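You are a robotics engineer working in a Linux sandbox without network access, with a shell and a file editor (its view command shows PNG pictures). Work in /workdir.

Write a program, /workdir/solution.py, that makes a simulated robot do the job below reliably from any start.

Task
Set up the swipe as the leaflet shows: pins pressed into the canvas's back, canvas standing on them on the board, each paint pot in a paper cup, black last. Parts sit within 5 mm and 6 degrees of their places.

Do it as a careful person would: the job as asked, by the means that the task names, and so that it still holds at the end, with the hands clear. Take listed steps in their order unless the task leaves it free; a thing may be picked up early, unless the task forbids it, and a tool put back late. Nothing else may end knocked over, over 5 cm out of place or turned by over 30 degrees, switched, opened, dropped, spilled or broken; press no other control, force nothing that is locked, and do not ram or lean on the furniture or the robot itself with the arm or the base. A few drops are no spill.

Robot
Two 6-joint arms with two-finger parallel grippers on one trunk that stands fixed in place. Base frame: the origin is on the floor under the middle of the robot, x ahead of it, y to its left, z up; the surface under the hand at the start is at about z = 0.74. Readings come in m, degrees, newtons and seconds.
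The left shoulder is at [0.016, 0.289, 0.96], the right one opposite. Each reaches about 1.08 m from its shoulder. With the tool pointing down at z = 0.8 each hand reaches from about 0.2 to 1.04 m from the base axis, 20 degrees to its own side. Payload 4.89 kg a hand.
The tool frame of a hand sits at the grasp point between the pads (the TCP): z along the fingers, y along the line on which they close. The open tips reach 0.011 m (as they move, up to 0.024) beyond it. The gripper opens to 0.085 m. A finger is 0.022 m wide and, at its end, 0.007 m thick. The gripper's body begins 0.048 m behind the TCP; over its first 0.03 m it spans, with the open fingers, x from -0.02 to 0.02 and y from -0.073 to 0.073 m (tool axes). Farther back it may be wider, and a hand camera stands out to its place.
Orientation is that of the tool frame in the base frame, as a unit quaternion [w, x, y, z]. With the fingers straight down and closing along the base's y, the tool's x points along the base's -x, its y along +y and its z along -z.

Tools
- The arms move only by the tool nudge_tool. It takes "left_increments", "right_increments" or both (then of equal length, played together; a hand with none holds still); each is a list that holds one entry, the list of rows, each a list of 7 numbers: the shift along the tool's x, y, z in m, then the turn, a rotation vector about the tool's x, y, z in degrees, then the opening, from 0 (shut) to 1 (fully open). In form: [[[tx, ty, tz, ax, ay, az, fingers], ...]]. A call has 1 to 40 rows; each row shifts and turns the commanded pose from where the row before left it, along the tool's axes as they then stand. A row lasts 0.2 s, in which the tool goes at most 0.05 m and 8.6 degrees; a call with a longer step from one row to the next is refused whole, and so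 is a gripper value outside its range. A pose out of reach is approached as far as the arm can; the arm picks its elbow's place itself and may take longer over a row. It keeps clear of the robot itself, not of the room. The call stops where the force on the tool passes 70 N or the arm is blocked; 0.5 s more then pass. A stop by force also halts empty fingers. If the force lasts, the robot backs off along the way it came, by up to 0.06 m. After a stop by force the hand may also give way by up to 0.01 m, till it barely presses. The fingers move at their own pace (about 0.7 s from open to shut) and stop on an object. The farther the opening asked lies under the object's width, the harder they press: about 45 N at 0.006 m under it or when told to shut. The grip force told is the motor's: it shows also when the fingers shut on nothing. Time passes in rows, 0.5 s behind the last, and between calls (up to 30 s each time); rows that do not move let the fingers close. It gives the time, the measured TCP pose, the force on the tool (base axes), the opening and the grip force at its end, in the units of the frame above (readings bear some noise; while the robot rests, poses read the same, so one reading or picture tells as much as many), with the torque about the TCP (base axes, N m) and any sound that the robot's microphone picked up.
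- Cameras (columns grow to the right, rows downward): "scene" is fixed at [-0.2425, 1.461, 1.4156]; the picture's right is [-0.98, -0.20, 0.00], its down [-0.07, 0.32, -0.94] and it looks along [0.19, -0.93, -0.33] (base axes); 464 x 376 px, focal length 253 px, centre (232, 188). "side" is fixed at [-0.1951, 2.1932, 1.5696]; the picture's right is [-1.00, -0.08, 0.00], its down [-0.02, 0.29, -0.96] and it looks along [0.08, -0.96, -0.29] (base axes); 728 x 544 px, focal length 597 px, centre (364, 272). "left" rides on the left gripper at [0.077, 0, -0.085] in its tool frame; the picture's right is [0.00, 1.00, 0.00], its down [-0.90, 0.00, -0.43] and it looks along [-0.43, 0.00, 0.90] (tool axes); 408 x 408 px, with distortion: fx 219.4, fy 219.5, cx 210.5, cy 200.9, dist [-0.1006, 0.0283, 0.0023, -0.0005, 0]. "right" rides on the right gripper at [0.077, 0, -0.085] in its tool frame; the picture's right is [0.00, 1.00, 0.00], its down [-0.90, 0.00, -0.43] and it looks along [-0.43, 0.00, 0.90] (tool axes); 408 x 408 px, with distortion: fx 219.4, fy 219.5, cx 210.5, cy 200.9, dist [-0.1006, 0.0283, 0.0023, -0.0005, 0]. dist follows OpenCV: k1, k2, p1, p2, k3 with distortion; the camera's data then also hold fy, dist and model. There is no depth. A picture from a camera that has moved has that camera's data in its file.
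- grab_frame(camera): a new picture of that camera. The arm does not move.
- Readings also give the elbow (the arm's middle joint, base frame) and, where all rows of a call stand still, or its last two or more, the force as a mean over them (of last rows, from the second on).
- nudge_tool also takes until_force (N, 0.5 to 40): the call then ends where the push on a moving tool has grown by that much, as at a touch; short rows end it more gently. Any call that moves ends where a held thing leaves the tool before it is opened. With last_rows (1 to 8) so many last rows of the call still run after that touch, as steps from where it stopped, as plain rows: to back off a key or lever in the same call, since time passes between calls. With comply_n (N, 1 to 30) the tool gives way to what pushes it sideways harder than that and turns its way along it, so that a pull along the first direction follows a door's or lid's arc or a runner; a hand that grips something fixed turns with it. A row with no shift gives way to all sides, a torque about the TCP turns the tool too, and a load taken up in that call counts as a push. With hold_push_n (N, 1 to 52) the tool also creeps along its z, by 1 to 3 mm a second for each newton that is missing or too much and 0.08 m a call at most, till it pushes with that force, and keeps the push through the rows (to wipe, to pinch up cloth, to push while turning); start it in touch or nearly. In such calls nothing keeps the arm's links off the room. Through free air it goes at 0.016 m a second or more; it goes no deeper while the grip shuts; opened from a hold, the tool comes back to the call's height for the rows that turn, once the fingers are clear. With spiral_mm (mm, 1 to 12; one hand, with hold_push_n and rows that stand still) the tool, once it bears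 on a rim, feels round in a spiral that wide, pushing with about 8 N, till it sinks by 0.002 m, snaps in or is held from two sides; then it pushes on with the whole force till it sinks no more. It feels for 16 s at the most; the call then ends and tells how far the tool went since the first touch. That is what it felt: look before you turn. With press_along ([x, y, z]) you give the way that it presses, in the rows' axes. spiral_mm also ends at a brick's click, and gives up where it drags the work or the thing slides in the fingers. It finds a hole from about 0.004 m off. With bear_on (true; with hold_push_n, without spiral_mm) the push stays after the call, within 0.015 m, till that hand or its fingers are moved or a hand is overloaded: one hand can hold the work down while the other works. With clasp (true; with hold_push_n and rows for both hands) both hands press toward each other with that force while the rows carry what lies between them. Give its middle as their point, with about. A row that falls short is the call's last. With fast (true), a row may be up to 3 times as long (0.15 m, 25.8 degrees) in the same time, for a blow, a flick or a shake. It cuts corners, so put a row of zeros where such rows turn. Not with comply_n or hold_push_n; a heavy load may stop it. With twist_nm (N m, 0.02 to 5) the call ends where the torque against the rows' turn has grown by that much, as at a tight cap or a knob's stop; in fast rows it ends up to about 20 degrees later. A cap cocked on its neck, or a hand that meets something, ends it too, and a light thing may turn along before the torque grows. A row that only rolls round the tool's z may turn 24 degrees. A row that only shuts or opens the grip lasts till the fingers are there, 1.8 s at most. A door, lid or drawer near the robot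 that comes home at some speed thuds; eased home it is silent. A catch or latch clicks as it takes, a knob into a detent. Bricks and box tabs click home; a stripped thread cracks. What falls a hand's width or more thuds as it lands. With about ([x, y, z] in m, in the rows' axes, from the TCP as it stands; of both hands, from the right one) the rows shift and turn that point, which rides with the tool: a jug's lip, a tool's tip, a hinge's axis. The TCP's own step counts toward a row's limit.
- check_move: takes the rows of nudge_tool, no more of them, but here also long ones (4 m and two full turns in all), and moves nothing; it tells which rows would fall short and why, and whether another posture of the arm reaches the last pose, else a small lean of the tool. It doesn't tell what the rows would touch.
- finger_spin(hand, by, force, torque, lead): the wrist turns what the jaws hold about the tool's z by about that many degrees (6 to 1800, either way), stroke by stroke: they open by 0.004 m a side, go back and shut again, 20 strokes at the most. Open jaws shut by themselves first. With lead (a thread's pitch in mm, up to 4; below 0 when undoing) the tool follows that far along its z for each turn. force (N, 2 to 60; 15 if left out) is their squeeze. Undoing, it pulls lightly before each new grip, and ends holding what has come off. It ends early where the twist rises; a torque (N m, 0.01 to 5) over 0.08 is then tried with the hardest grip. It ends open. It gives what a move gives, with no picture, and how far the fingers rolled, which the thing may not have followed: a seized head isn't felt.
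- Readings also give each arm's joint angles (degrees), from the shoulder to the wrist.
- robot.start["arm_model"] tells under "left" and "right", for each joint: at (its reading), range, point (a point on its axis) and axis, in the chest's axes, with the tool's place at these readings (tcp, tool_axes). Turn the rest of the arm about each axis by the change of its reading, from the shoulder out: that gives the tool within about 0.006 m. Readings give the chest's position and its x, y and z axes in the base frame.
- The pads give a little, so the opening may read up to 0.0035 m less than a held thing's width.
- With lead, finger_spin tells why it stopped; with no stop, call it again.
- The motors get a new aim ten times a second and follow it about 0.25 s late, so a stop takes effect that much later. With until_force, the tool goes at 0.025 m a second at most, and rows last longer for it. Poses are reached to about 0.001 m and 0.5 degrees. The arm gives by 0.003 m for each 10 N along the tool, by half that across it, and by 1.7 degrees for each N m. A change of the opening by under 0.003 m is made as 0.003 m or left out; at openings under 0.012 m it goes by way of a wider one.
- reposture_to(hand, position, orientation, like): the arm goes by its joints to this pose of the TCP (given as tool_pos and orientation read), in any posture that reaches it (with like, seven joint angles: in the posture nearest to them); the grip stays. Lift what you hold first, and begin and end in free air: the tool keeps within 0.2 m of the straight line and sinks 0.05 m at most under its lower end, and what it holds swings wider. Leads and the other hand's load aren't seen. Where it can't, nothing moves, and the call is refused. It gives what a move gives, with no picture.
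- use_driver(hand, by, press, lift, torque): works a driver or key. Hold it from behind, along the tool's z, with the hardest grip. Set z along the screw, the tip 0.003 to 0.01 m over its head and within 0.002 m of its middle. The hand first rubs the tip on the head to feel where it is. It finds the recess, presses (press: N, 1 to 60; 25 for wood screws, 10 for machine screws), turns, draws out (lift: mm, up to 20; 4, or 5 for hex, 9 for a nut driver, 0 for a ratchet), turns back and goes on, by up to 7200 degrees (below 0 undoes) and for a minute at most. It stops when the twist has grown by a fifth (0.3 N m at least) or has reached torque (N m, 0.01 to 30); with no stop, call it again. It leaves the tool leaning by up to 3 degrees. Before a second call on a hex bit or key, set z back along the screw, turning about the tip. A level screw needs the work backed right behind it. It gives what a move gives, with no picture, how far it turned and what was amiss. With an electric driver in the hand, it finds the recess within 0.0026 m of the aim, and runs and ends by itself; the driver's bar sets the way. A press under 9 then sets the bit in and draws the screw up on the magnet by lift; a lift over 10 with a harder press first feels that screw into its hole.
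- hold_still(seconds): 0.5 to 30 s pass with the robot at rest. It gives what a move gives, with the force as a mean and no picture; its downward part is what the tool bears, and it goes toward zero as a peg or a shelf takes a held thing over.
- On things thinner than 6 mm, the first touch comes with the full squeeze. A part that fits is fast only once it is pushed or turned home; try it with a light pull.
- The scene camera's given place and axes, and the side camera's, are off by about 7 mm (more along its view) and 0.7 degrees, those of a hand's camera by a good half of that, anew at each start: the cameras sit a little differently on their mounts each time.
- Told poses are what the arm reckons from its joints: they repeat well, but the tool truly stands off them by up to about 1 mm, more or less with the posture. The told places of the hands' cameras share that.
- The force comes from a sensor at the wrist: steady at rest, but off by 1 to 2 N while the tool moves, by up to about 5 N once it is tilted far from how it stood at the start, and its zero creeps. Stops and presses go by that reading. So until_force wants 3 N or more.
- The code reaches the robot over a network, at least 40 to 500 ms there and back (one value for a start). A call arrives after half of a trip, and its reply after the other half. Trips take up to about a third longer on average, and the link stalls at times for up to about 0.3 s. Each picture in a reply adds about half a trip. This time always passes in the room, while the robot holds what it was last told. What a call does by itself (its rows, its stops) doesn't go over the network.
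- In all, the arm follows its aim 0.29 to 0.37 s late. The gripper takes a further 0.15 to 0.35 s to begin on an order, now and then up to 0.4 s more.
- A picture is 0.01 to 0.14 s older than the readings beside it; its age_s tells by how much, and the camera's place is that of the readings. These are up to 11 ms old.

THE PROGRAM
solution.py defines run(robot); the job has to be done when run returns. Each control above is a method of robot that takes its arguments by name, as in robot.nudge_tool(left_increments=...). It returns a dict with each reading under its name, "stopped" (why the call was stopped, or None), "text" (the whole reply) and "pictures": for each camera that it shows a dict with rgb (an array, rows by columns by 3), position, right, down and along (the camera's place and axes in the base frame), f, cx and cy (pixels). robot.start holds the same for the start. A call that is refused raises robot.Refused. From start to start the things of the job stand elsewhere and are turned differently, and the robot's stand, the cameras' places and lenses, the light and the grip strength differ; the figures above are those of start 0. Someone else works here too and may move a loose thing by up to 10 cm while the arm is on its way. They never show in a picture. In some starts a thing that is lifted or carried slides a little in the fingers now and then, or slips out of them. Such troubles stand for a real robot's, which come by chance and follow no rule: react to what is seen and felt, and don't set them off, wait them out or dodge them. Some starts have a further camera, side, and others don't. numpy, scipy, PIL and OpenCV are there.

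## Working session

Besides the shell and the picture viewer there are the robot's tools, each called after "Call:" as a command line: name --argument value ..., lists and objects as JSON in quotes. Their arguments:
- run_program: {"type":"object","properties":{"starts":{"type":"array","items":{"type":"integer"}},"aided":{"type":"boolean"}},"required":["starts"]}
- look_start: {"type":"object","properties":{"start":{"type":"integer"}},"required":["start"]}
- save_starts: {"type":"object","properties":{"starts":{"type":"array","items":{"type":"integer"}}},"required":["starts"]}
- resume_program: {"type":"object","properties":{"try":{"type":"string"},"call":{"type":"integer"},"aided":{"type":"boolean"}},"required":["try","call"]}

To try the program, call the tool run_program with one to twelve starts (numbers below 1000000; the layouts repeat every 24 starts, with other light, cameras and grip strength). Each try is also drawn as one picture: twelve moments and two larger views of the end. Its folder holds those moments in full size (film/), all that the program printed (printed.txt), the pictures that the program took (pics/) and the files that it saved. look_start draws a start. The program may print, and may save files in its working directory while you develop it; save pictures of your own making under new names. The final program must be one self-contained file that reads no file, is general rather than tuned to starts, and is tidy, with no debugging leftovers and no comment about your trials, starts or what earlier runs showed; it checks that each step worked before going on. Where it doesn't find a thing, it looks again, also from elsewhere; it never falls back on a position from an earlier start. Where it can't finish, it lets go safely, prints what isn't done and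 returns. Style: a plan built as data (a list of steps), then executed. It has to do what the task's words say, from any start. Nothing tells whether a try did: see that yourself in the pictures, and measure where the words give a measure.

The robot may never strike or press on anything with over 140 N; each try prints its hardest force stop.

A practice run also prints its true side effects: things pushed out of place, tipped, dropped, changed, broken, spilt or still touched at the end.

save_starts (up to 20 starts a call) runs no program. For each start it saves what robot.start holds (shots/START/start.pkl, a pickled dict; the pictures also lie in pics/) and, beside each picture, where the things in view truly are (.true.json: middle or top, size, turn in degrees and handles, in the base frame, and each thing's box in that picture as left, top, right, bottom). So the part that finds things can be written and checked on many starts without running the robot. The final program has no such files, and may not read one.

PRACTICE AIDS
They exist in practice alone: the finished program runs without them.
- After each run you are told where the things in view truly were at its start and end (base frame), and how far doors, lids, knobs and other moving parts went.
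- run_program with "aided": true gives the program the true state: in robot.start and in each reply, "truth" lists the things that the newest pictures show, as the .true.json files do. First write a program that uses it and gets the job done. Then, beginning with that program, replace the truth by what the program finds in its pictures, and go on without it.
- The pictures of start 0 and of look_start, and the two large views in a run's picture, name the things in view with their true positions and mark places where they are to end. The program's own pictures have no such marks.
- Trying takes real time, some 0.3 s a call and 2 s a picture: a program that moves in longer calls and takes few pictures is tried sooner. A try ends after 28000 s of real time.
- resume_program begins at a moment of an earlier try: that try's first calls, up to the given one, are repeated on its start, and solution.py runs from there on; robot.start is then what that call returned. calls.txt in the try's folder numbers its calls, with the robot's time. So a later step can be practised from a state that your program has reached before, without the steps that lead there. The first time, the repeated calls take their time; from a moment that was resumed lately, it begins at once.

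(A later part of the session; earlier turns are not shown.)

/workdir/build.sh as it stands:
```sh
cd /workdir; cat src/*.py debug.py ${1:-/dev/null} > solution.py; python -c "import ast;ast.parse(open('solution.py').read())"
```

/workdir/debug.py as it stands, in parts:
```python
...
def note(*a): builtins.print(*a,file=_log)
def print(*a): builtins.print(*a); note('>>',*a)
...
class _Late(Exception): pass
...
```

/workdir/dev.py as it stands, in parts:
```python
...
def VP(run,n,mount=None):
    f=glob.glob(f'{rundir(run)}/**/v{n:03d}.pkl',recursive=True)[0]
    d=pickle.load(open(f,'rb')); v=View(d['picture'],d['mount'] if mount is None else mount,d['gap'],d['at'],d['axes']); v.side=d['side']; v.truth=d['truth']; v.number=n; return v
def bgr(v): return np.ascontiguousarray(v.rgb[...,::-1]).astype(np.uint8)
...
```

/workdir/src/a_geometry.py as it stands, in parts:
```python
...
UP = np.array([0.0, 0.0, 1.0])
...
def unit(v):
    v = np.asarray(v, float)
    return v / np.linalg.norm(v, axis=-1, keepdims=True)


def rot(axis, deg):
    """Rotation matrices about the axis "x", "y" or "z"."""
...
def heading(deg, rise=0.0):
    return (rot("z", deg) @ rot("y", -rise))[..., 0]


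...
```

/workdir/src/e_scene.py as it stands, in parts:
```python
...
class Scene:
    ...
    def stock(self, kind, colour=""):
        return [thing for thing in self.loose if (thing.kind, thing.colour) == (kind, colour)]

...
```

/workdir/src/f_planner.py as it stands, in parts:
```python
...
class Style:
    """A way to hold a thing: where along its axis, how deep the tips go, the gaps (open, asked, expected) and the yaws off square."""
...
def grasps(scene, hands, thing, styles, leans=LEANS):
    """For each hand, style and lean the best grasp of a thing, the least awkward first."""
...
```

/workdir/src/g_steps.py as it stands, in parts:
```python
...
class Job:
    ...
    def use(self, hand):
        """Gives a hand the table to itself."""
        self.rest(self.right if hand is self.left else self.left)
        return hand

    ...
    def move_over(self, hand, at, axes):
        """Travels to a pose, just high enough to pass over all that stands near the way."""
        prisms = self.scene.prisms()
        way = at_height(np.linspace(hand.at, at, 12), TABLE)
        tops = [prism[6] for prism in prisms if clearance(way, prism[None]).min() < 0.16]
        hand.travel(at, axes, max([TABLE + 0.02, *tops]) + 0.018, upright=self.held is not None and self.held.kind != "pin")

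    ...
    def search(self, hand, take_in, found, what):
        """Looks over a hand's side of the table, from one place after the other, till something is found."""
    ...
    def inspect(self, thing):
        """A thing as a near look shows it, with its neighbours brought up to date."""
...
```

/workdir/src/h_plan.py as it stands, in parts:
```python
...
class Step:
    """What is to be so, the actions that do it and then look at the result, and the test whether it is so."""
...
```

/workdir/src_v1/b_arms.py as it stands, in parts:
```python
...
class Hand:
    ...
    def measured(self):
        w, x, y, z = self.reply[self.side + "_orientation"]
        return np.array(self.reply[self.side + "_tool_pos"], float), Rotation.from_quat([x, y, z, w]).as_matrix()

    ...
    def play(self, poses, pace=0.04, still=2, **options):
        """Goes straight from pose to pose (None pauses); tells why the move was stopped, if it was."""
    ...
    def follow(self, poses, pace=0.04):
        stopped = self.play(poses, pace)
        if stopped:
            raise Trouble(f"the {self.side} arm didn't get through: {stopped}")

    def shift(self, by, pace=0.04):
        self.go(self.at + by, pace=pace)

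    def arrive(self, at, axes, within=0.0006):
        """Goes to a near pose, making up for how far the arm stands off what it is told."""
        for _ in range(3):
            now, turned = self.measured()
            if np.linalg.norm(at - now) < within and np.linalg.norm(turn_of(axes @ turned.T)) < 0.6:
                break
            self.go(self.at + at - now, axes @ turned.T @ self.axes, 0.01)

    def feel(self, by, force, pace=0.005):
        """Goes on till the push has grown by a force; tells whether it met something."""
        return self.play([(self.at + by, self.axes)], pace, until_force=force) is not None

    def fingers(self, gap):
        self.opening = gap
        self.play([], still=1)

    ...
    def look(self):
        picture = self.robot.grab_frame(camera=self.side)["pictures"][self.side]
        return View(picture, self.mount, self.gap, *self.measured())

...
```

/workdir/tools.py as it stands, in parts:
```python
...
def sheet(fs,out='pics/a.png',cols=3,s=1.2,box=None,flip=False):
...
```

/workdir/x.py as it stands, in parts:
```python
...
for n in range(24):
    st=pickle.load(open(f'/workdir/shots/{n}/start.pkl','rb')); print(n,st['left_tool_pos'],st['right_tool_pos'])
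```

View /workdir/pics/a.png

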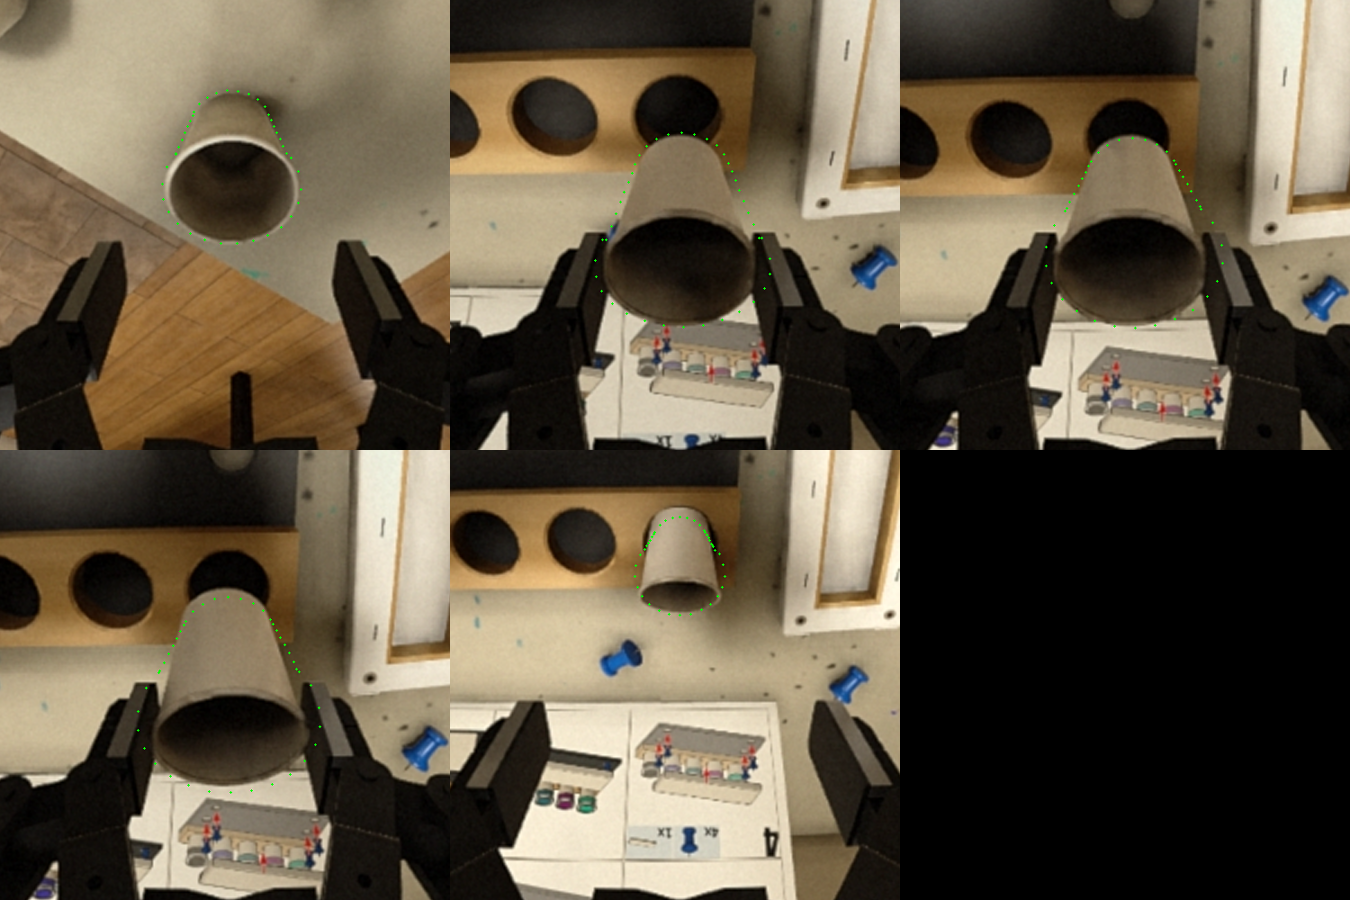

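```bash
cd /workdir && for s in 0 2 8; do echo "--- $s"; grep -B6 -A1 "^  \..*held thing left" runs/017_start$s/log.txt | cut -c1-175; done; echo; grep -B7 "slipped out\|missed the cup" runs/017_start[016]/log.txt | cut -c19-190
```

```text
--- 0
  . #107 273.6 l [0.9748 0.0479 0.8088] e[-0.3 -0.7  0.4] F[-0.9 -1.6 -1.7] g0.05 0.0 
  look v029 left
   hover pin [0.3116 0.5606 0.    ] 1.208709384836197 0.74
  . #109 275.4 l [0.9758 0.049  0.808 ] e[-0.3 -0.9 -0.1] F[-0.1 -1.1 -1.3] g0.05 0.2 
  . #110 278.4 l [0.9746 0.0491 0.769 ] e[-1.5 -0.8  0.9] F[-0.6 -1.2 -0.6] g0.05 0.0 
  . #111 280.1 l [0.9746 0.0492 0.7692] e[-1.5 -0.7  1.1] F[-0.5 -1.1 -0.3] g0.0367 45.0 
  . #112 285.6 l [0.6804 0.231  0.8425] e[ 32.9 -20.5  48.5] F[ 0.5 -0.1 -0.9] g0.012 0.1 stopped in row 24 (left hand): the held thing left
>> pin 4 pressed into the canvas: the left arm didn't get through: stopped in row 24 (left hand): the held thing left the tool; the commanded pose is now the measured one
--
      ('right', 0.07, 1.4, 10) None
  . #267 661.3 r [ 0.6495 -0.5866  0.8441] e[-0.1 -0.5  1.7] F[ 0.6 -0.9  0.2] g0.0699 0.0 
  look v058 right
   hover cup [-0.8228  0.0224  0.    ] 7.016709298534876e-15 0.68
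  . #269 663.1 r [ 0.6486 -0.5866  0.8422] e[-0.2 -1.1  1.4] F[ 0.5 -0.7  0.4] g0.0699 0.0 
  . #270 666.1 r [ 0.6487 -0.5862  0.8023] e[-0.1 -0.7  1.5] F[ 0.7 -1.   0.5] g0.0699 0.1 
  . #271 668.2 r [ 0.6489 -0.5859  0.8023] e[ 0.1 -0.4  1.5] F[ 0.2 -1.2  0.4] g0.0491 0.9 stopped in row 1 (right hand): the held thing left
  . #272 674.3 r [ 0.8641 -0.0055  0.8941] e[-0.3 -0.2 -0.2] F[ 0.6 -1.1  0.7] g0.0487 0.9 
--- 2
  . #27 86.2 l [0.9644 0.4532 0.8051] e[-0.7  0.3 -0.2] F[-0.8  1.4  2.9] g0.0376 0.1 
  look v013 left
   hover pin [0.0402 0.6347 0.    ] 0.9152682403562691 0.79
  . #29 88.4 l [0.9644 0.4537 0.8052] e[-1.6  0.4 -0.3] F[-0.8  1.5  3. ] g0.0376 0.0 
  . #30 91.6 l [0.9648 0.4536 0.7656] e[-1.2  0.3  0.1] F[-0.8  1.   3. ] g0.0376 0.2 
  . #31 94.0 l [0.9648 0.4536 0.7657] e[-1.2  0.3  0.2] F[-0.8  1.3  3.5] g0.0196 36.2 
  . #32 96.6 l [0.9563 0.4018 0.8232] e[ 32.6 206.   -1. ] F[-0.4  0.9  2.5] g0.0115 0.0 stopped in row 9 (left hand): the held thing left 
>> pin 1 pressed into the canvas: the left arm didn't get through: stopped in row 9 (left hand): the held thing left the tool; the commanded pose is now the measured one
--
  . #93 274.7 l [0.9371 0.4729 0.805 ] e[-0.1  0.3 -1.2] F[0.1 0.3 0.6] g0.0379 0.1 
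  look v028 left
   hover pin [-0.0549  0.7901  0.    ] 0.1992346833403891 0.64
  . #95 276.8 l [0.937  0.473  0.8067] e[-0.1 -0.1 -0.7] F[0.2 0.1 0.1] g0.0379 0.1 
  . #96 280.0 l [0.9362 0.4725 0.7673] e[-0.9 -0.6 -0.1] F[-0.3 -0.1  0.3] g0.0379 0.0 
  . #97 282.3 l [0.9362 0.4725 0.7674] e[-0.9 -0.6 -0. ] F[-0.1  0.2  0.4] g0.0199 35.6 
  . #98 290.3 l [0.9304 0.4475 0.7925] e[ 0.1 -0.5  0.1] F[0. 0. 0.] g0.0072 0.1 stopped in row 36 (left hand): the held thing left
>> pin 3 pressed into the canvas: the left arm didn't get through: stopped in row 36 (left hand): the held thing left the tool; the commanded pose is now the measured one
--- 8
  . #48 143.5 l [ 0.6884 -0.196   0.841 ] e[ 0.8  0.7 -1.4] F[ 0.1 -0.1  0.1] g0.0704 0.1 
  look v019 left
   hover cup [ 1.4596 -1.0444  0.    ] 7.016709298534876e-15 0.76
  . #50 145.7 l [ 0.6883 -0.1982  0.842 ] e[ 0.1  0.2 -1.9] F[-0.2  0.   0.4] g0.0704 0.0 
  . #51 148.9 l [ 0.6881 -0.198   0.8017] e[-0.1  0.4 -2.2] F[ 0.6 -0.1 -0.3] g0.0704 0.1 
  . #52 150.5 l [ 0.688  -0.1981  0.8028] e[-0.2  0.3 -1.1] F[-0.2  0.3  1.2] g0.0492 1.9 
  . #53 152.4 l [ 0.6928 -0.1889  0.8947] e[-171.4 -317.8   -0.1] F[ 0.1 -0.8  0.1] g0.0483 0.1 stopped in row 6 (left hand): the held thing left 
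>> cup 2 in the rack: the left arm didn't get through: stopped in row 6 (left hand): the held thing left the tool; the commanded pose is now the measured one

g.txt-  . #271 668.2 r [ 0.6489 -0.5859  0.8023] e[ 0.1 -0.4  1.5] F[ 0.2 -1.2  0.4] g0.0491 0.9 stopped in row 1 (right hand): the held thing left
g.txt-  . #272 674.3 r [ 0.8641 -0.0055  0.8941] e[-0.3 -0.2 -0.2] F[ 0.6 -1.1  0.7] g0.0487 0.9 
g.txt-  look v059 right
g.txt-   in hand [0.1385 0.2    6.5692] [-0.6703 24.0824  0.1944] 0.68
g.txt-   board marks [4, 5, 6, 7] [  0.7505  -0.1403 -90.1298]
g.txt-  . #274 678.5 r [ 0.8583 -0.0044  0.8986] e[ 0.6  0.2 -0.3] F[ 0.6 -1.2  0.8] g0.0487 0.4 
g.txt-  look v060 right
g.txt:>> cup 1 in the rack: the cup has slipped out

g.txt-  . #175 516.7 r [ 0.5018 -0.5501  1.05  ] e[ 1.8 -0.1  0. ] F[-0.1 -0.2  0.5] g0.0851 0.1 
g.txt-  . #176 524.2 l [ 0.7153 -0.2302  0.845 ] e[ 2.9 -0.4  2. ] F[-0.6  0.2  1.3] g0.0703 0.0 
g.txt-  look v043 left
g.txt-   hover cup [1.46   0.1772 0.    ] 7.016709298534876e-15 0.68
g.txt-  . #178 526.5 l [ 0.7141 -0.2295  0.8431] e[ 3.1 -0.2  2.1] F[-0.2  0.4  1. ] g0.0703 0.0 
g.txt-  . #179 529.7 l [ 0.7141 -0.2295  0.8031] e[ 3.1 -0.2  2.1] F[-0.4  0.1  1. ] g0.0703 0.0 
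g.txt-  . #180 532.6 l [ 0.7139 -0.229   0.8012] e[2.9 0.3 0.2] F[-0.1  0.   1.2] g0.0521 0.2 stopped in row 1 (left hand): the held thing left 
g.txt:>> cup 1 in the rack: the fingers missed the cup

g.txt-  look v031 right
g.txt-   hover cup [1.2646 0.5286 0.    ] 7.016709298534876e-15 0.76
g.txt-  . #88 257.2 r [ 0.8426 -0.3338  0.8433] e[-0.9 -0.6 -0.3] F[-0.5  0.1  0.8] g0.0706 0.0 
g.txt-  . #89 260.5 r [ 0.8426 -0.3331  0.8031] e[-0.9  0.1 -0.5] F[-0.3  0.9  0.8] g0.0706 0.1 
g.txt-  . #90 262.4 r [ 0.8425 -0.3329  0.8036] e[-1.   0.3  0. ] F[-0.4  1.6  2.3] g0.0493 1.6 
g.txt-  . #91 266.9 r [ 0.9127 -0.0911  0.8952] e[-1.   0.1 -0.4] F[-0.5  0.1  1. ] g0.0493 0.4 
g.txt-  look v032 right
g.txt:>> cup 3 in the rack: the cup has slipped out
```

```bash
cd /workdir && for s in 0 1 2 3; do echo "--- $s"; grep -E "in hand|hole \[|touch|depth|>>|snap" runs/017_start$s/log.txt | sed -E 's/^  \. (#[0-9]+).*(F\[[^]]*\]) (g[0-9.]+ [0-9.]+).*snap/   snap \1 \2 \3/' | grep -v "canvas in" | sed '/>> cup/,$d' | python3 -c "
import sys,re
out=''
for l in sys.stdin:
    l=re.sub(r'-?\d+\.\d+',lambda m:('%.1f'%float(m.group())) if abs(float(m.group()))>1.2 or 'hole' not in l and 'snap' not in l else '%.4f'%float(m.group()),l.strip()); l=re.sub(r'\s+',' ',l)
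    if l.startswith('hole'): continue
    out+=('\n' if l.startswith(('in hand','>>')) else ' | ')+l[:70]
print(out)
" | cut -c1-260 | head -32; done
```

```text
--- 0

in hand [ 0.9 -0.0 0.2] [ 0.1 -0.7 -0.1] 0.8 | touch [-1.9 -0.4 0.8] | depth 8 [-0.2 0.1 -7.6 ] | snap #36 F[-0.1000 -0.9000 2.8] g0.0195 44.9 | depth 24 [ 0.6 -0.1 -13.6 ]
in hand [ 1.1 0.5 -0.1] [-0.6 -0.5 0.6] 0.7 | touch [-1.6 0.1 0.7] | depth 8 [-0.4 0.2 -0.8 ]
in hand [-0.1 0.2 -0.2 ] [-0.3 -0.6 0.4] 0.8 | touch [-1.1 0.1 0.5] | depth 8 [-0.0 -0.1 -1.4 ]
in hand [ 0.1 0.0 -0.3] [-0.1 -0.1 0.1] 0.8 | touch [-0.4 0.0 0.2] | depth 8 [-0.7 0.4 -7.4 ] | snap #69 F[ 0.3000 -1.7 1.5] g0.0195 44.3 | depth 24 [ -0.1 0.7 -13.7 ]
in hand [ 0.3 0.1 -0.4] [ 0.0 -0.9 0.1] 1.0
in hand [ 1.0 -0.5 0.3] [ 0.7 -0.7 -0.7] 0.7 | touch [0.2 0.2 0.1] | depth 8 [ 0.2 0.2 -7.8 ] | snap #100 F[-0.8000 -1.2000 -1.2000] g0.0195 44.8 | depth 24 [ 0.3 0.7 -13. ]
>> pin 4 pressed into the canvas: the left arm didn't get through: sto
in hand [ 0.2 -0.3 1.7] [ 0.4 2.4 -0.4] 0.7 | touch [ 0.5 -2.9 1.2] | depth 8 [ 0.1 -0.8 0. ]
in hand [ 0.5 -0.3 -1.7] [ 0.5 -3.2 -0.6] 0.9 | touch [ 0.2 -1.2 0.4] | depth 8 [ 0.0 0.1 -1.1 ]
in hand [-0.2 0.3 1.3] [-0.0 2.9 0.1] 0.8 | touch [ 0.5 -2.8 1.2] | depth 8 [-0.5 -0.9 0.1 ]
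>> pin 4 pressed into the canvas: the pin doesn't go in
in hand [-2.0 0.3 3.5] [-0.2 -4.1 0.1 ] 0.8
in hand [-0.3 0.1 1.6] [-0.0 1.1 0.0] 0.7 | touch [ 0.6 -2.7 1.1] | depth 8 [ 0.2 0.1 -0.2 ]
in hand [-0.3 0.1 0.8] [-0.0 0.5 0.0] 0.8 | touch [ 0.8 -4.1 1.6] | depth 8 [-0.0 -0.6 0.1 ]
in hand [ 0.7 -0.1 -1.8] [ 0.2 -4.0 -0.1] 1.0
in hand [-0.6 0.1 1.2] [-0.1 2.4 0.1] 0.7 | touch [ 0.5 -2.5 1.1] | depth 8 [ 0.3 0.1 -1.7 ]
>> pin 4 pressed into the canvas: the pin doesn't go in
in hand [-0.1 -0.0 0.3] [ 0.1 0.6 -0.1] 0.8
in hand [-0.5 0.0 1.3] [ 0.1 1.8 -0.1] 0.8 | touch [ 0.5 -2.5 1.0] | depth 8 [ 0.1 -0.2 -0.1 ]
in hand [ 0.3 -0.1 -1.4] [ 0.2 -2.8 -0.2] 0.9 | touch [ 0.2 -1.2 0.4] | depth 8 [ 0.4 0.0 -7.7 ] | snap #225 F[-0.8000 -0.7000 1.5] g0.0195 44.7 | depth 24 [ 0.9 -0.6 -12.7 ]
in hand [0.1 0.2 6.6] [-0.7 24.1 0.2] 0.7
--- 1

in hand [ 0.4 -0.3 -0.7] [-0.1 -0.5 0.1] 0.9 | touch [ 0.6 0.1 -0.3] | depth 8 [-0.2 0.3 -7.9 ] | snap #37 F[ 0.3000 -0.4000 4.7] g0.0199 27.3 | depth 24 [ 0.8 0.2 -14.2 ]
in hand [ 0.7 -0.7 -0.4] [ 0.9 -0.2 -0.9] 0.7 | touch [ 0.3 -0.2 -0.2] | depth 8 [-0.8 -0.1 -2.3 ]
in hand [-0.0 -0.2 -0.4] [ 0.1 -1.4 -0.2] 0.8
in hand [ 0.4 0.0 -0.7] [-0.3 -1.7 0.2] 0.8 | touch [ 1.4 -0.7 -0.7] | depth 8 [-0.4 -0.2 -7.8 ] | snap #69 F[-1.4 -0.4000 4.5] g0.0196 27.0 | depth 24 [ 1.2 -0.0 -19.7 ]
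in hand [-5.8 0.0 3.1] [-0.0 28.1 -0.1] 0.3
in hand [ 0.3 -0.1 0.1] [ 0.1 -0.7 -0.1] 0.8 | touch [ 0.9 0.3 -0.4] | depth 8 [-0.3 -0.4 -8. ] | snap #101 F[0.4000 0.2000 3.4] g0.0196 26.7 | depth 24 [ 0.6 -0.2 -22.5 ]
in hand [ 0.3 0.2 -0.6] [ 0.1 -1.1 0.4] 1.0
in hand [ 0.6 -0.1 -0.0] [ 0.3 -1.1 -0.3] 0.7 | touch [ 0.1 -0.4 0.2] | depth 8 [-0.2 -0.1 -7.9 ] | snap #136 F[ 0.9000 0.4000 -1.5] g0.0196 26.5 | depth 24 [ 0.3 0.1 -19.4 ]
--- 2

>> pin 1 pressed into the canvas: the left arm didn't get through: sto
in hand [1.6 0.1 0.2] [ 0.0 -1.1 -0.0] 0.7 | touch [-0.0 -0.0 0.0] | depth 8 [ 0.1 -0.1 -7.4 ] | snap #52 F[ 0.7000 -0.9000 4.2] g0.0199 36.1 | depth 24 [ 1.3 -0.1 -13.5 ]
in hand [ 0.1 -0.3 -0.8] [-0.1 -0.8 -0.5] 1.0
in hand [-0.1 0.2 0.0] [-0.0 -0.7 0.0] 0.9 | touch [-0.1 -0.0 0.0] | depth 8 [ 0.1 -0.4 -8. ] | snap #86 F[0.1000 0.2000 4.7] g0.0196 35.9 | depth 24 [ 1.3 -0.3 -13.5 ]
>> pin 3 pressed into the canvas: the left arm didn't get through: sto
in hand [ 1.1 0.0 -0.7 ] [ 0.0 -6.8 0.0] 0.8
in hand [-0.0 0.0 -0.3 ] [ 0.1 1.3 -0.0] 0.7 | touch [-0.3 0.8 -0.5] | depth 8 [-0.1 0.3 -1.3 ]
in hand [ 0.1 0.1 -0.2] [-0.1 1.3 0.0] 0.8 | touch [-0.3 0.9 -0.5] | depth 8 [-0.0 0.5 -1. ]
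in hand [-0.2 -0.1 -0.3 ] [ 0.2 0.2 -0.2] 0.7 | touch [-0.5 1.6 -0.9] | depth 8 [-0.2 -0.4 -0.9 ]
>> pin 3 pressed into the canvas: the pin doesn't go in
in hand [ 0.2 -0.0 0.3] [ 0.2 0.7 -0.2] 0.7
>> Getting clear: there is no room to put the pin down
>> Getting clear: there is no room to put the pin aside
>> Getting clear: there is no room to put the pin aside
>> pin 3 pressed into the canvas: canvas or pins not found
>> Getting clear: there is no room to put the pin aside
>> Getting clear: there is no room to put the pin aside
>> Getting clear: there is no room to put the pin aside
>> pin 3 pressed into the canvas: the pin is no longer where it was
>> Getting clear: there is no room to put the pin aside
>> Getting clear: there is no room to put the pin aside
>> Getting clear: there is no room to put the pin aside
>> pin 3 pressed into the canvas: there is no way to take the pin
>> Getting clear: there is no room to put the pin aside
>> Getting clear: there is no room to put the pin aside
>> Getting clear: there is no room to put the pin aside
>> pin 3 pressed into the canvas: the fingers missed the pin
>> Not done: pin 3 pressed into the canvas; pin 4 pressed into the can
--- 3

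in hand [0.2 0.2 0.1] [-0.0 -0.1 0.0] 0.7 | touch [-1.0 -0.1 0.4] | depth 8 [-0.7 -0.4 -1.2 ]
in hand [ 0.7 -0.0 -1.2 ] [ 0.4 -3.5 -0.4] 0.8 | touch [-0.2 -0.0 0.1] | depth 8 [-0.2 -0.2 -7.5 ] | snap #48 F[ 2.5 -0.8000 2. ] g0.0200 28.0 | depth 24 [ 0.6 -0.9 -13.7 ]
in hand [ 1.2 0.6 -0.4] [-0.8 -0.1 0.8] 0.6 | touch [-0.0 -0.0 0.0] | depth 8 [-0.8 -0.2 -1.2 ]
in hand [0.0 0.2 0.3] [-0.1 -1.4 0.2] 0.9 | touch [-0.5 -0.2 0.2] | depth 8 [-0.5 -0.0 -7.7 ] | snap #76 F[ 1.1000 -1.3 1.8] g0.0195 27.8 | depth 24 [ 0.3 -0.4 -13.9 ]
in hand [1.3 0.4 0.2] [-0.2 0.1 0.2] 0.6 | touch [ 0.3 -1.1 0.5] | depth 8 [-0.1 -0.2 -1.7 ]
in hand [-0.5 0.4 1.8] [-0.4 6.8 0.3] 0.7
in hand [2.8 0.5 0.6] [ 0.0 -29.8 0.9] 0.7
in hand [-3.3 0.0 0.5] [-0.3 30.3 -0.8 ] 0.8
in hand [-0.3 0.0 0.2] [ 0.1 -0.8 -0.1] 0.6 | touch [-0.7 -5.9 1.9 ] | depth 8 [ 0.2 -0.2 0.1 ]
in hand [ 0.2 -0.1 -0.0] [ 0.2 -0.3 -0.3] 0.6 | touch [-0.7 -5.7 2.0] | depth 8 [ 0.4 -0.1 -0.1 ]
>> pin 3 pressed into the canvas: the pin doesn't go in
in hand [-0.4 -0.1 0.2] [ 0.2 -0.2 -0.2] 0.7
in hand [0.0 0.2 0.6] [-0.2 -0.1 0.2] 0.8 | touch [-0.8 -1.6 0.8] | depth 8 [ 0.0 -0.6 -1.3 ]
in hand [-0.3 0.0 0.4 ] [ 0.0 1.2 -0.0] 0.8 | touch [-1.1 -2.2 1.1] | depth 8 [ 0.1 -0.1 0.3 ]
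in hand [-0.1 -0.0 0.4] [ 0.1 0.2 -0.1] 0.7 | touch [-1.1 -2.2 1.0] | depth 8 [-0.8 -0.9 -2. ]
>> pin 3 pressed into the canvas: the pin doesn't go in
in hand [-0.4 0.1 1.4] [-0.1 2.1 0.1 ] 0.7
in hand [ 0.3 0.1 -0.9] [-0.2 -1.4 0.2] 0.8 | touch [0.1 0.3 0.1] | depth 8 [ 0.4 0.6 -7.7 ] | snap #182 F[2.2 0.9000 3.6] g0.0195 27.9 | depth 24 [ 0.7 0.6 -13.6 ]
in hand [ 0.6 0.3 -1.6] [-0.2 -1.6 0.2] 1.0 | touch [ 0.0 0.0 -0.0] | depth 8 [-0.7 -0.2 -7.6 ] | snap #213 F[ 2.8 -1.5 0.5000] g0.0205 32.7 | depth 24 [ -0.0 0.1 -13.3 ]
in hand [-1.8 0.1 6.1] [ 0.1 -2.0 -0.0] 0.7
in hand [-1.1 0.1 8.0] [ 0.0 -3.0 -0.0] 0.7
```

```bash
cd /workdir && cat > t9.py <<'E'
from dev import *
import re
ims=[]
for run in ('017_start0','017_start3','017_start2','017_start1'):
    L=open(f'runs/{run}/log.txt').read().split('\n')
    k=0
    for i,l in enumerate(L):
        if l.startswith('   hole [') and k<9:
            n=int(re.search(r'v(\d+)',L[i-2]).group(1)); v=VP(run,n); k+=1
            if k%2==0: continue
            im=bgr(v)[140:260,160:260]
            im=cv2.resize(im,None,fx=2.6,fy=2.6,interpolation=cv2.INTER_CUBIC)
            cv2.putText(im,f'{run[-1]}/{n}',(3,14),0,0.45,(0,0,255),1); ims.append(im)
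sheet(ims[:15],cols=5,s=1)
E
python3 t9.py
```

```text
(no output)
```

View /workdir/pics/a.png

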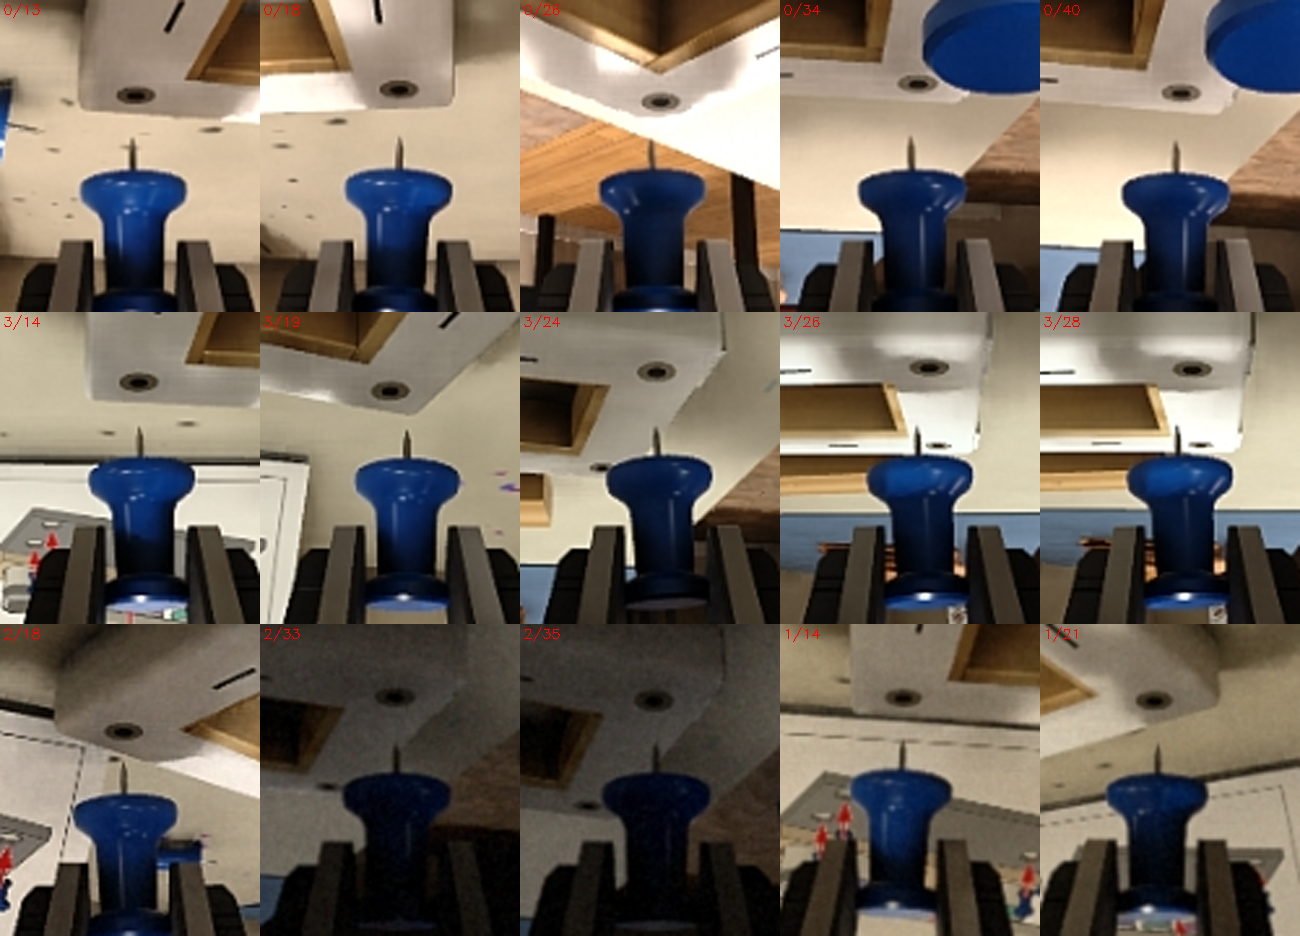

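```bash
cd /workdir && sed -i 's/^def print(\*a): .*/def print(*a):\n    note(">>",*a)\n    if a[0].startswith(("Not done","The swipe","out of")): builtins.print(a[0][:90])/' debug.py && cat > mode.py <<E
DEADLINE=$(( $(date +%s) + 900 ))
E
cat >> mode.py <<'E'
def which(job): return {0.5488:0,0.5822:1,0.5281:3,0.5509:7,0.5869:4}.get(round(job.left.robot.start['left_tool_pos'][0],4))
_push=Job.push_pin; _cnt=[0]
def push_pin(self,at,axes):
    hand=self.holder; w=which(self); _cnt[0]+=1
    hand.follow([(hand.at + UP * 0.005, hand.axes), None, (at + UP * 0.004, hand.axes)], 0.01)
    if w==0:
        note('tool z',axes[:,2])
        for off in [(x,0) for x in (0,-1,-2,-3,-4,-5,1,2,3,4,5)]+[(0,y) for y in (-1,-2,-3,-4,1,2,3,4)]:
            p=at+np.array([*off,0])/1000
            hand.arrive(p+UP*0.003,axes,0.0006); p0=hand.measured()[0]; F0=hand.force
            hand.play([(hand.at-UP*0.008,hand.axes)],0.002,still=4)
            note('PROBE',off,np.round((p0-at)*1000,1),np.round((hand.measured()[0]-at)*1000,1),np.round(hand.force-F0,1))
            hand.shift(UP*0.008,0.004)
        raise _Late()
    off=heading(100*_cnt[0])*0.002
    hand.arrive(at+off+UP*0.002,axes,0.0006); F0=hand.force
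    if w==1:
        hand.play([],still=3,hold_push_n=26,spiral_mm=4,press_along=[float(x) for x in -UP@hand.axes])
        note('SPIRAL',off*1000,(hand.measured()[0]-at)*1000,hand.reply['stopped'],hand.reply['text'][-400:].replace('\n',' / ') if _cnt[0]==1 else '')
        hand.at,hand.axes=hand.measured()
        if 'snap' in hand.reply['text']: return True
    else:
        hand.play([(hand.at-UP*0.007,hand.axes)],0.002,still=3)
        for i in range(8):
            F=hand.force-F0; d=(hand.measured()[0]-at)*1000
            note('GUIDE',off*1000,np.round(d,1),np.round(F,1))
            if d[2]<-3 or np.hypot(*F[:2])<0.5: break
            hand.play([(hand.at+unit(F*[1,1,0])*0.0008,hand.axes)],0.002,still=3)
        if d[2]<-3:
            hand.feel(-UP*0.028,22,0.002)
            if 'snap' in hand.reply['text']: return True
    hand.shift(UP*0.025,0.005)
    return False
Job.push_pin=push_pin
def cups(job):
    sc=job.scene; hand=job.use(job.right)
    job.search(hand,job.take_in_right,lambda:len(sc.stock('cup'))>=5,'cups')
    for cup,last in zip(list(sc.stock('cup')),(0.044,0.040,0.034,0.02,0.0)):
        cup=job.inspect(cup); st=Style(0.001,0.02,0.07,0.048,0.048)
        g=grasps(sc,[hand],cup,[st])[0]
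        hand.opening=0.07; job.move_over(hand,g.at+UP*0.04,g.axes); hand.arrive(g.at+UP*0.04,g.axes,0.001); hand.shift(-UP*0.04,0.01)
        for gap in [x for x in (0.052,0.048,0.044,0.040,0.034,0.027,0.02,0.0) if x>=last]:
            hand.fingers(gap); hand.play([],still=3); note('GAP',cup.at[:2],gap,hand.gap,hand.squeeze)
        hand.play([(hand.at+UP*0.06,hand.axes)]); hand.look(); note('UP',hand.gap,hand.squeeze)
        hand.play([(hand.at+UP*0.0,hand.axes@rot('y',25)),(hand.at,hand.axes@rot('y',-25)),(hand.at,hand.axes)]); hand.look(); note('UP',hand.gap,hand.squeeze)
        hand.shift(-UP*0.0595,0.01); hand.fingers(0.07); hand.shift(UP*0.04); hand.look()
    raise _Late()
_plan2=make_plan
def make_plan(job):
    plan=_plan2(job)
    if which(job) in (7,): return plan[:1]+[Step('cups',[lambda:cups(job)],lambda:False,1)]
    return plan[1:6]
E
sh build.sh mode.py
```

```text
(no output)
```

Call:
run_program --starts '[0,1,3,7]' --aided true

```text
start 0: the program ran to its end; ended at 204 s after 100 calls; force stops 0; side effects: pour pin is still touched; picture: runs/018_start0/film.png
truly, at the start (base frame, m): narrow canvas middle [0.791, 0.125, 0.751], turned 2.0 degrees; small paper cup middle [0.671, -0.373, 0.768], turned 30.0 degrees; green paint pot middle [0.867, -0.389, 0.778], turned 8.0 degrees; small paper cup middle [0.668, -0.463, 0.768], turned -8.0 degrees; magenta paint pot middle [1.085, -0.479, 0.778], turned 164.0 degrees; small paper cup middle [0.65, -0.586, 0.768], turned -18.0 degrees; teal paint pot middle [0.987, -0.301, 0.778], turned 106.0 degrees; small paper cup middle [0.774, -0.378, 0.768], turned 24.0 degrees; violet paint pot middle [0.794, -0.622, 0.778], turned -32.0 degrees; small paper cup middle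 [0.806, -0.474, 0.768], turned -16.0 degrees; black paint pot middle [0.914, -0.474, 0.778], turned -4.0 degrees; blue push pin middle [0.769, 0.328, 0.752], turned 136.0 degrees; blue push pin middle [0.663, 0.333, 0.752], turned 69.0 degrees; blue push pin middle [0.951, 0.306, 0.752], turned 69.0 degrees; blue push pin middle [0.979, 0.052, 0.752], turned -167.0 degrees; pouring board middle [0.796, -0.14, 0.757], turned -90.0 degrees
truly, at the end (base frame, m): narrow canvas middle [0.789, 0.125, 0.751], turned 2.0 degrees; small paper cup middle [0.671, -0.373, 0.768], turned 30.0 degrees; green paint pot middle [0.867, -0.389, 0.778], turned 8.0 degrees; small paper cup middle [0.668, -0.463, 0.768], turned -8.0 degrees; magenta paint pot middle [1.085, -0.479, 0.778], turned 164.0 degrees; small paper cup middle [0.65, -0.586, 0.768], turned -18.0 degrees; teal paint pot middle [0.987, -0.301, 0.778], turned 106.0 degrees; small paper cup middle [0.774, -0.378, 0.768], turned 24.0 degrees; violet paint pot middle [0.794, -0.622, 0.778], turned -32.0 degrees; small paper cup middle [0.806, -0.474, 0.768], turned -16.0 degrees; black paint pot middle [0.914, -0.474, 0.778], turned -4.0 degrees; blue push pin middle [0.932, 0.098, 0.787], turned 177.0 degrees; blue push pin middle [0.663, 0.333, 0.752], turned 69.0 degrees; blue push pin middle [0.951, 0.306, 0.752], turned 69.0 degrees; blue push pin middle [0.979, 0.052, 0.752], turned -167.0 degrees; pin block middle [0.797, 0.25, 0.75], turned -90.0 degrees
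out of real time

start 1: the program ran to its end; ended at 340 s after 114 calls; force stops 0; side effects: none; picture: runs/018_start1/film.png
truly, at the start (base frame, m): narrow canvas middle [0.912, 0.281, 0.751], turned 1.0 degrees; small paper cup middle [0.714, -0.229, 0.768], turned 6.0 degrees; green paint pot middle [1.036, -0.112, 0.778], turned 39.0 degrees; small paper cup middle [0.726, -0.312, 0.768], turned 7.0 degrees; magenta paint pot middle [1.031, -0.314, 0.778], turned -4.0 degrees; small paper cup middle [0.798, -0.425, 0.768], turned 97.0 degrees; teal paint pot middle [0.901, -0.229, 0.778], turned 2.0 degrees; small paper cup middle [0.799, -0.224, 0.768], turned -1.0 degrees; violet paint pot middle [0.917, -0.432, 0.778], turned 38.0 degrees; small paper cup middle [0.862, -0.314, 0.768], turned 15.0 degrees; black paint pot middle [0.943, -0.315, 0.778], turned 5.0 degrees; blue push pin middle [0.695, 0.217, 0.752], turned -163.0 degrees; blue push pin middle [0.688, 0.384, 0.752], turned -139.0 degrees; blue push pin middle [0.895, 0.472, 0.752], turned -107.0 degrees; blue push pin middle [1.062, 0.419, 0.752], turned 52.0 degrees; pouring board middle [0.846, 0.01, 0.757], turned -90.0 degrees
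truly, at the end (base frame, m): narrow canvas middle [0.912, 0.282, 0.751], turned 1.0 degrees; small paper cup middle [0.714, -0.229, 0.768], turned 6.0 degrees; green paint pot middle [1.036, -0.112, 0.778], turned 39.0 degrees; small paper cup middle [0.726, -0.312, 0.768], turned 7.0 degrees; magenta paint pot middle [1.031, -0.314, 0.778], turned -4.0 degrees; small paper cup middle [0.798, -0.425, 0.768], turned 97.0 degrees; teal paint pot middle [0.901, -0.229, 0.778], turned 2.0 degrees; small paper cup middle [0.799, -0.224, 0.768], turned -1.0 degrees; violet paint pot middle [0.917, -0.432, 0.778], turned 38.0 degrees; small paper cup middle [0.862, -0.314, 0.768], turned 15.0 degrees; black paint pot middle [0.943, -0.315, 0.778], turned 5.0 degrees; blue push pin middle [1.049, 0.322, 0.771], turned 165.0 degrees; blue push pin middle [1.051, 0.248, 0.771], turned 171.0 degrees; blue push pin middle [0.773, 0.317, 0.771], turned -140.0 degrees; blue push pin middle [0.774, 0.243, 0.771], turned -126.0 degrees; pin block middle [0.847, 0.4, 0.75], turned -90.0 degrees
The swipe is set up.

start 3: the program ran to its end; ended at 275 s after 106 calls; force stops 0; side effects: none; picture: runs/018_start3/film.png
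truly, at the start (base frame, m): narrow canvas middle [0.814, 0.236, 0.751], turned -4.0 degrees; small paper cup middle [0.659, -0.281, 0.768], turned -1.0 degrees; green paint pot middle [1.015, -0.302, 0.778], turned 9.0 degrees; small paper cup middle [0.649, -0.369, 0.768], turned 8.0 degrees; magenta paint pot middle [0.961, -0.384, 0.778], turned -98.0 degrees; small paper cup middle [0.814, -0.512, 0.768], turned -15.0 degrees; teal paint pot middle [0.871, -0.299, 0.778], turned 176.0 degrees; small paper cup middle [0.789, -0.295, 0.768], turned -20.0 degrees; violet paint pot middle [0.698, -0.555, 0.778], turned -145.0 degrees; small paper cup middle [0.746, -0.38, 0.768], turned 25.0 degrees; black paint pot middle [0.872, -0.385, 0.778], turned 18.0 degrees; blue push pin middle [0.686, 0.463, 0.752], turned -178.0 degrees; blue push pin middle [0.644, 0.36, 0.752], turned 164.0 degrees; blue push pin middle [1.044, 0.357, 0.752], turned 78.0 degrees; blue push pin middle [0.882, 0.4, 0.752], turned -162.0 degrees; pin block middle [0.787, 0.365, 0.75], turned -84.0 degrees
truly, at the end (base frame, m): narrow canvas middle [0.815, 0.236, 0.751], turned -4.0 degrees; small paper cup middle [0.659, -0.281, 0.768], turned -1.0 degrees; green paint pot middle [1.015, -0.302, 0.778], turned 9.0 degrees; small paper cup middle [0.649, -0.369, 0.768], turned 8.0 degrees; magenta paint pot middle [0.961, -0.384, 0.778], turned -98.0 degrees; small paper cup middle [0.814, -0.512, 0.768], turned -15.0 degrees; teal paint pot middle [0.871, -0.299, 0.778], turned 176.0 degrees; small paper cup middle [0.789, -0.295, 0.768], turned -20.0 degrees; violet paint pot middle [0.698, -0.555, 0.778], turned -145.0 degrees; small paper cup middle [0.746, -0.38, 0.768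], turned 25.0 degrees; black paint pot middle [0.872, -0.385, 0.778], turned 18.0 degrees; blue push pin middle [0.955, 0.264, 0.771], turned -177.0 degrees; blue push pin middle [0.674, 0.208, 0.771], turned -94.0 degrees; blue push pin middle [0.951, 0.191, 0.771], turned -163.0 degrees; blue push pin middle [0.679, 0.281, 0.771], turned -90.0 degrees; pin block middle [0.787, 0.365, 0.75], turned -84.0 degrees
The swipe is set up.

start 7: the program ran to its end; ended at 243 s after 127 calls; force stops 0; side effects: pour cup broken; pour cup broken; pour cup broken; pour cup broken; picture: runs/018_start7/film.png
truly, at the start (base frame, m): narrow canvas middle [0.793, 0.119, 0.751], turned 5.0 degrees; small paper cup middle [0.663, -0.404, 0.768], turned -1.0 degrees; green paint pot middle [0.957, -0.333, 0.778], turned 106.0 degrees; small paper cup middle [0.662, -0.485, 0.768], turned 3.0 degrees; magenta paint pot middle [1.039, -0.485, 0.778], turned -157.0 degrees; small paper cup middle [0.676, -0.611, 0.768], turned 180.0 degrees; teal paint pot middle [0.873, -0.387, 0.778], turned -6.0 degrees; small paper cup middle [0.763, -0.376, 0.768], turned 1.0 degrees; violet paint pot middle [0.837, -0.557, 0.778], turned -84.0 degrees; small paper cup middle [0.753, -0.466, 0.768], turned -84.0 degrees; black paint pot middle [0.931, -0.479, 0.778], turned 4.0 degrees; blue push pin middle [0.635, -0.047, 0.752], turned -152.0 degrees; blue push pin middle [0.834, 0.253, 0.752], turned 20.0 degrees; blue push pin middle [0.978, -0.052, 0.752], turned 18.0 degrees; blue push pin middle [1.015, 0.153, 0.752], turned 75.0 degrees; pin block middle [0.748, 0.285, 0.75], turned -60.0 degrees
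truly, at the end (base frame, m): narrow canvas middle [0.793, 0.119, 0.751], turned 5.0 degrees; small paper cup middle [0.662, -0.403, 0.768], turned -1.0 degrees; green paint pot middle [0.957, -0.333, 0.778], turned 106.0 degrees; small paper cup middle [0.661, -0.485, 0.768], turned 1.0 degrees; magenta paint pot middle [1.039, -0.485, 0.778], turned -157.0 degrees; small paper cup middle [0.676, -0.611, 0.768], turned 180.0 degrees; teal paint pot middle [0.873, -0.387, 0.778], turned -6.0 degrees; small paper cup middle [0.763, -0.375, 0.768], turned 2.0 degrees; violet paint pot middle [0.837, -0.557, 0.778], turned -84.0 degrees; small paper cup middle [0.753, -0.466, 0.768], turned -84.0 degrees; black paint pot middle [0.931, -0.479, 0.778], turned 4.0 degrees; blue push pin middle [0.635, -0.047, 0.752], turned -152.0 degrees; blue push pin middle [0.834, 0.253, 0.752], turned 20.0 degrees; blue push pin middle [0.978, -0.052, 0.752], turned 18.0 degrees; blue push pin middle [1.015, 0.153, 0.752], turned 75.0 degrees
out of real time
```

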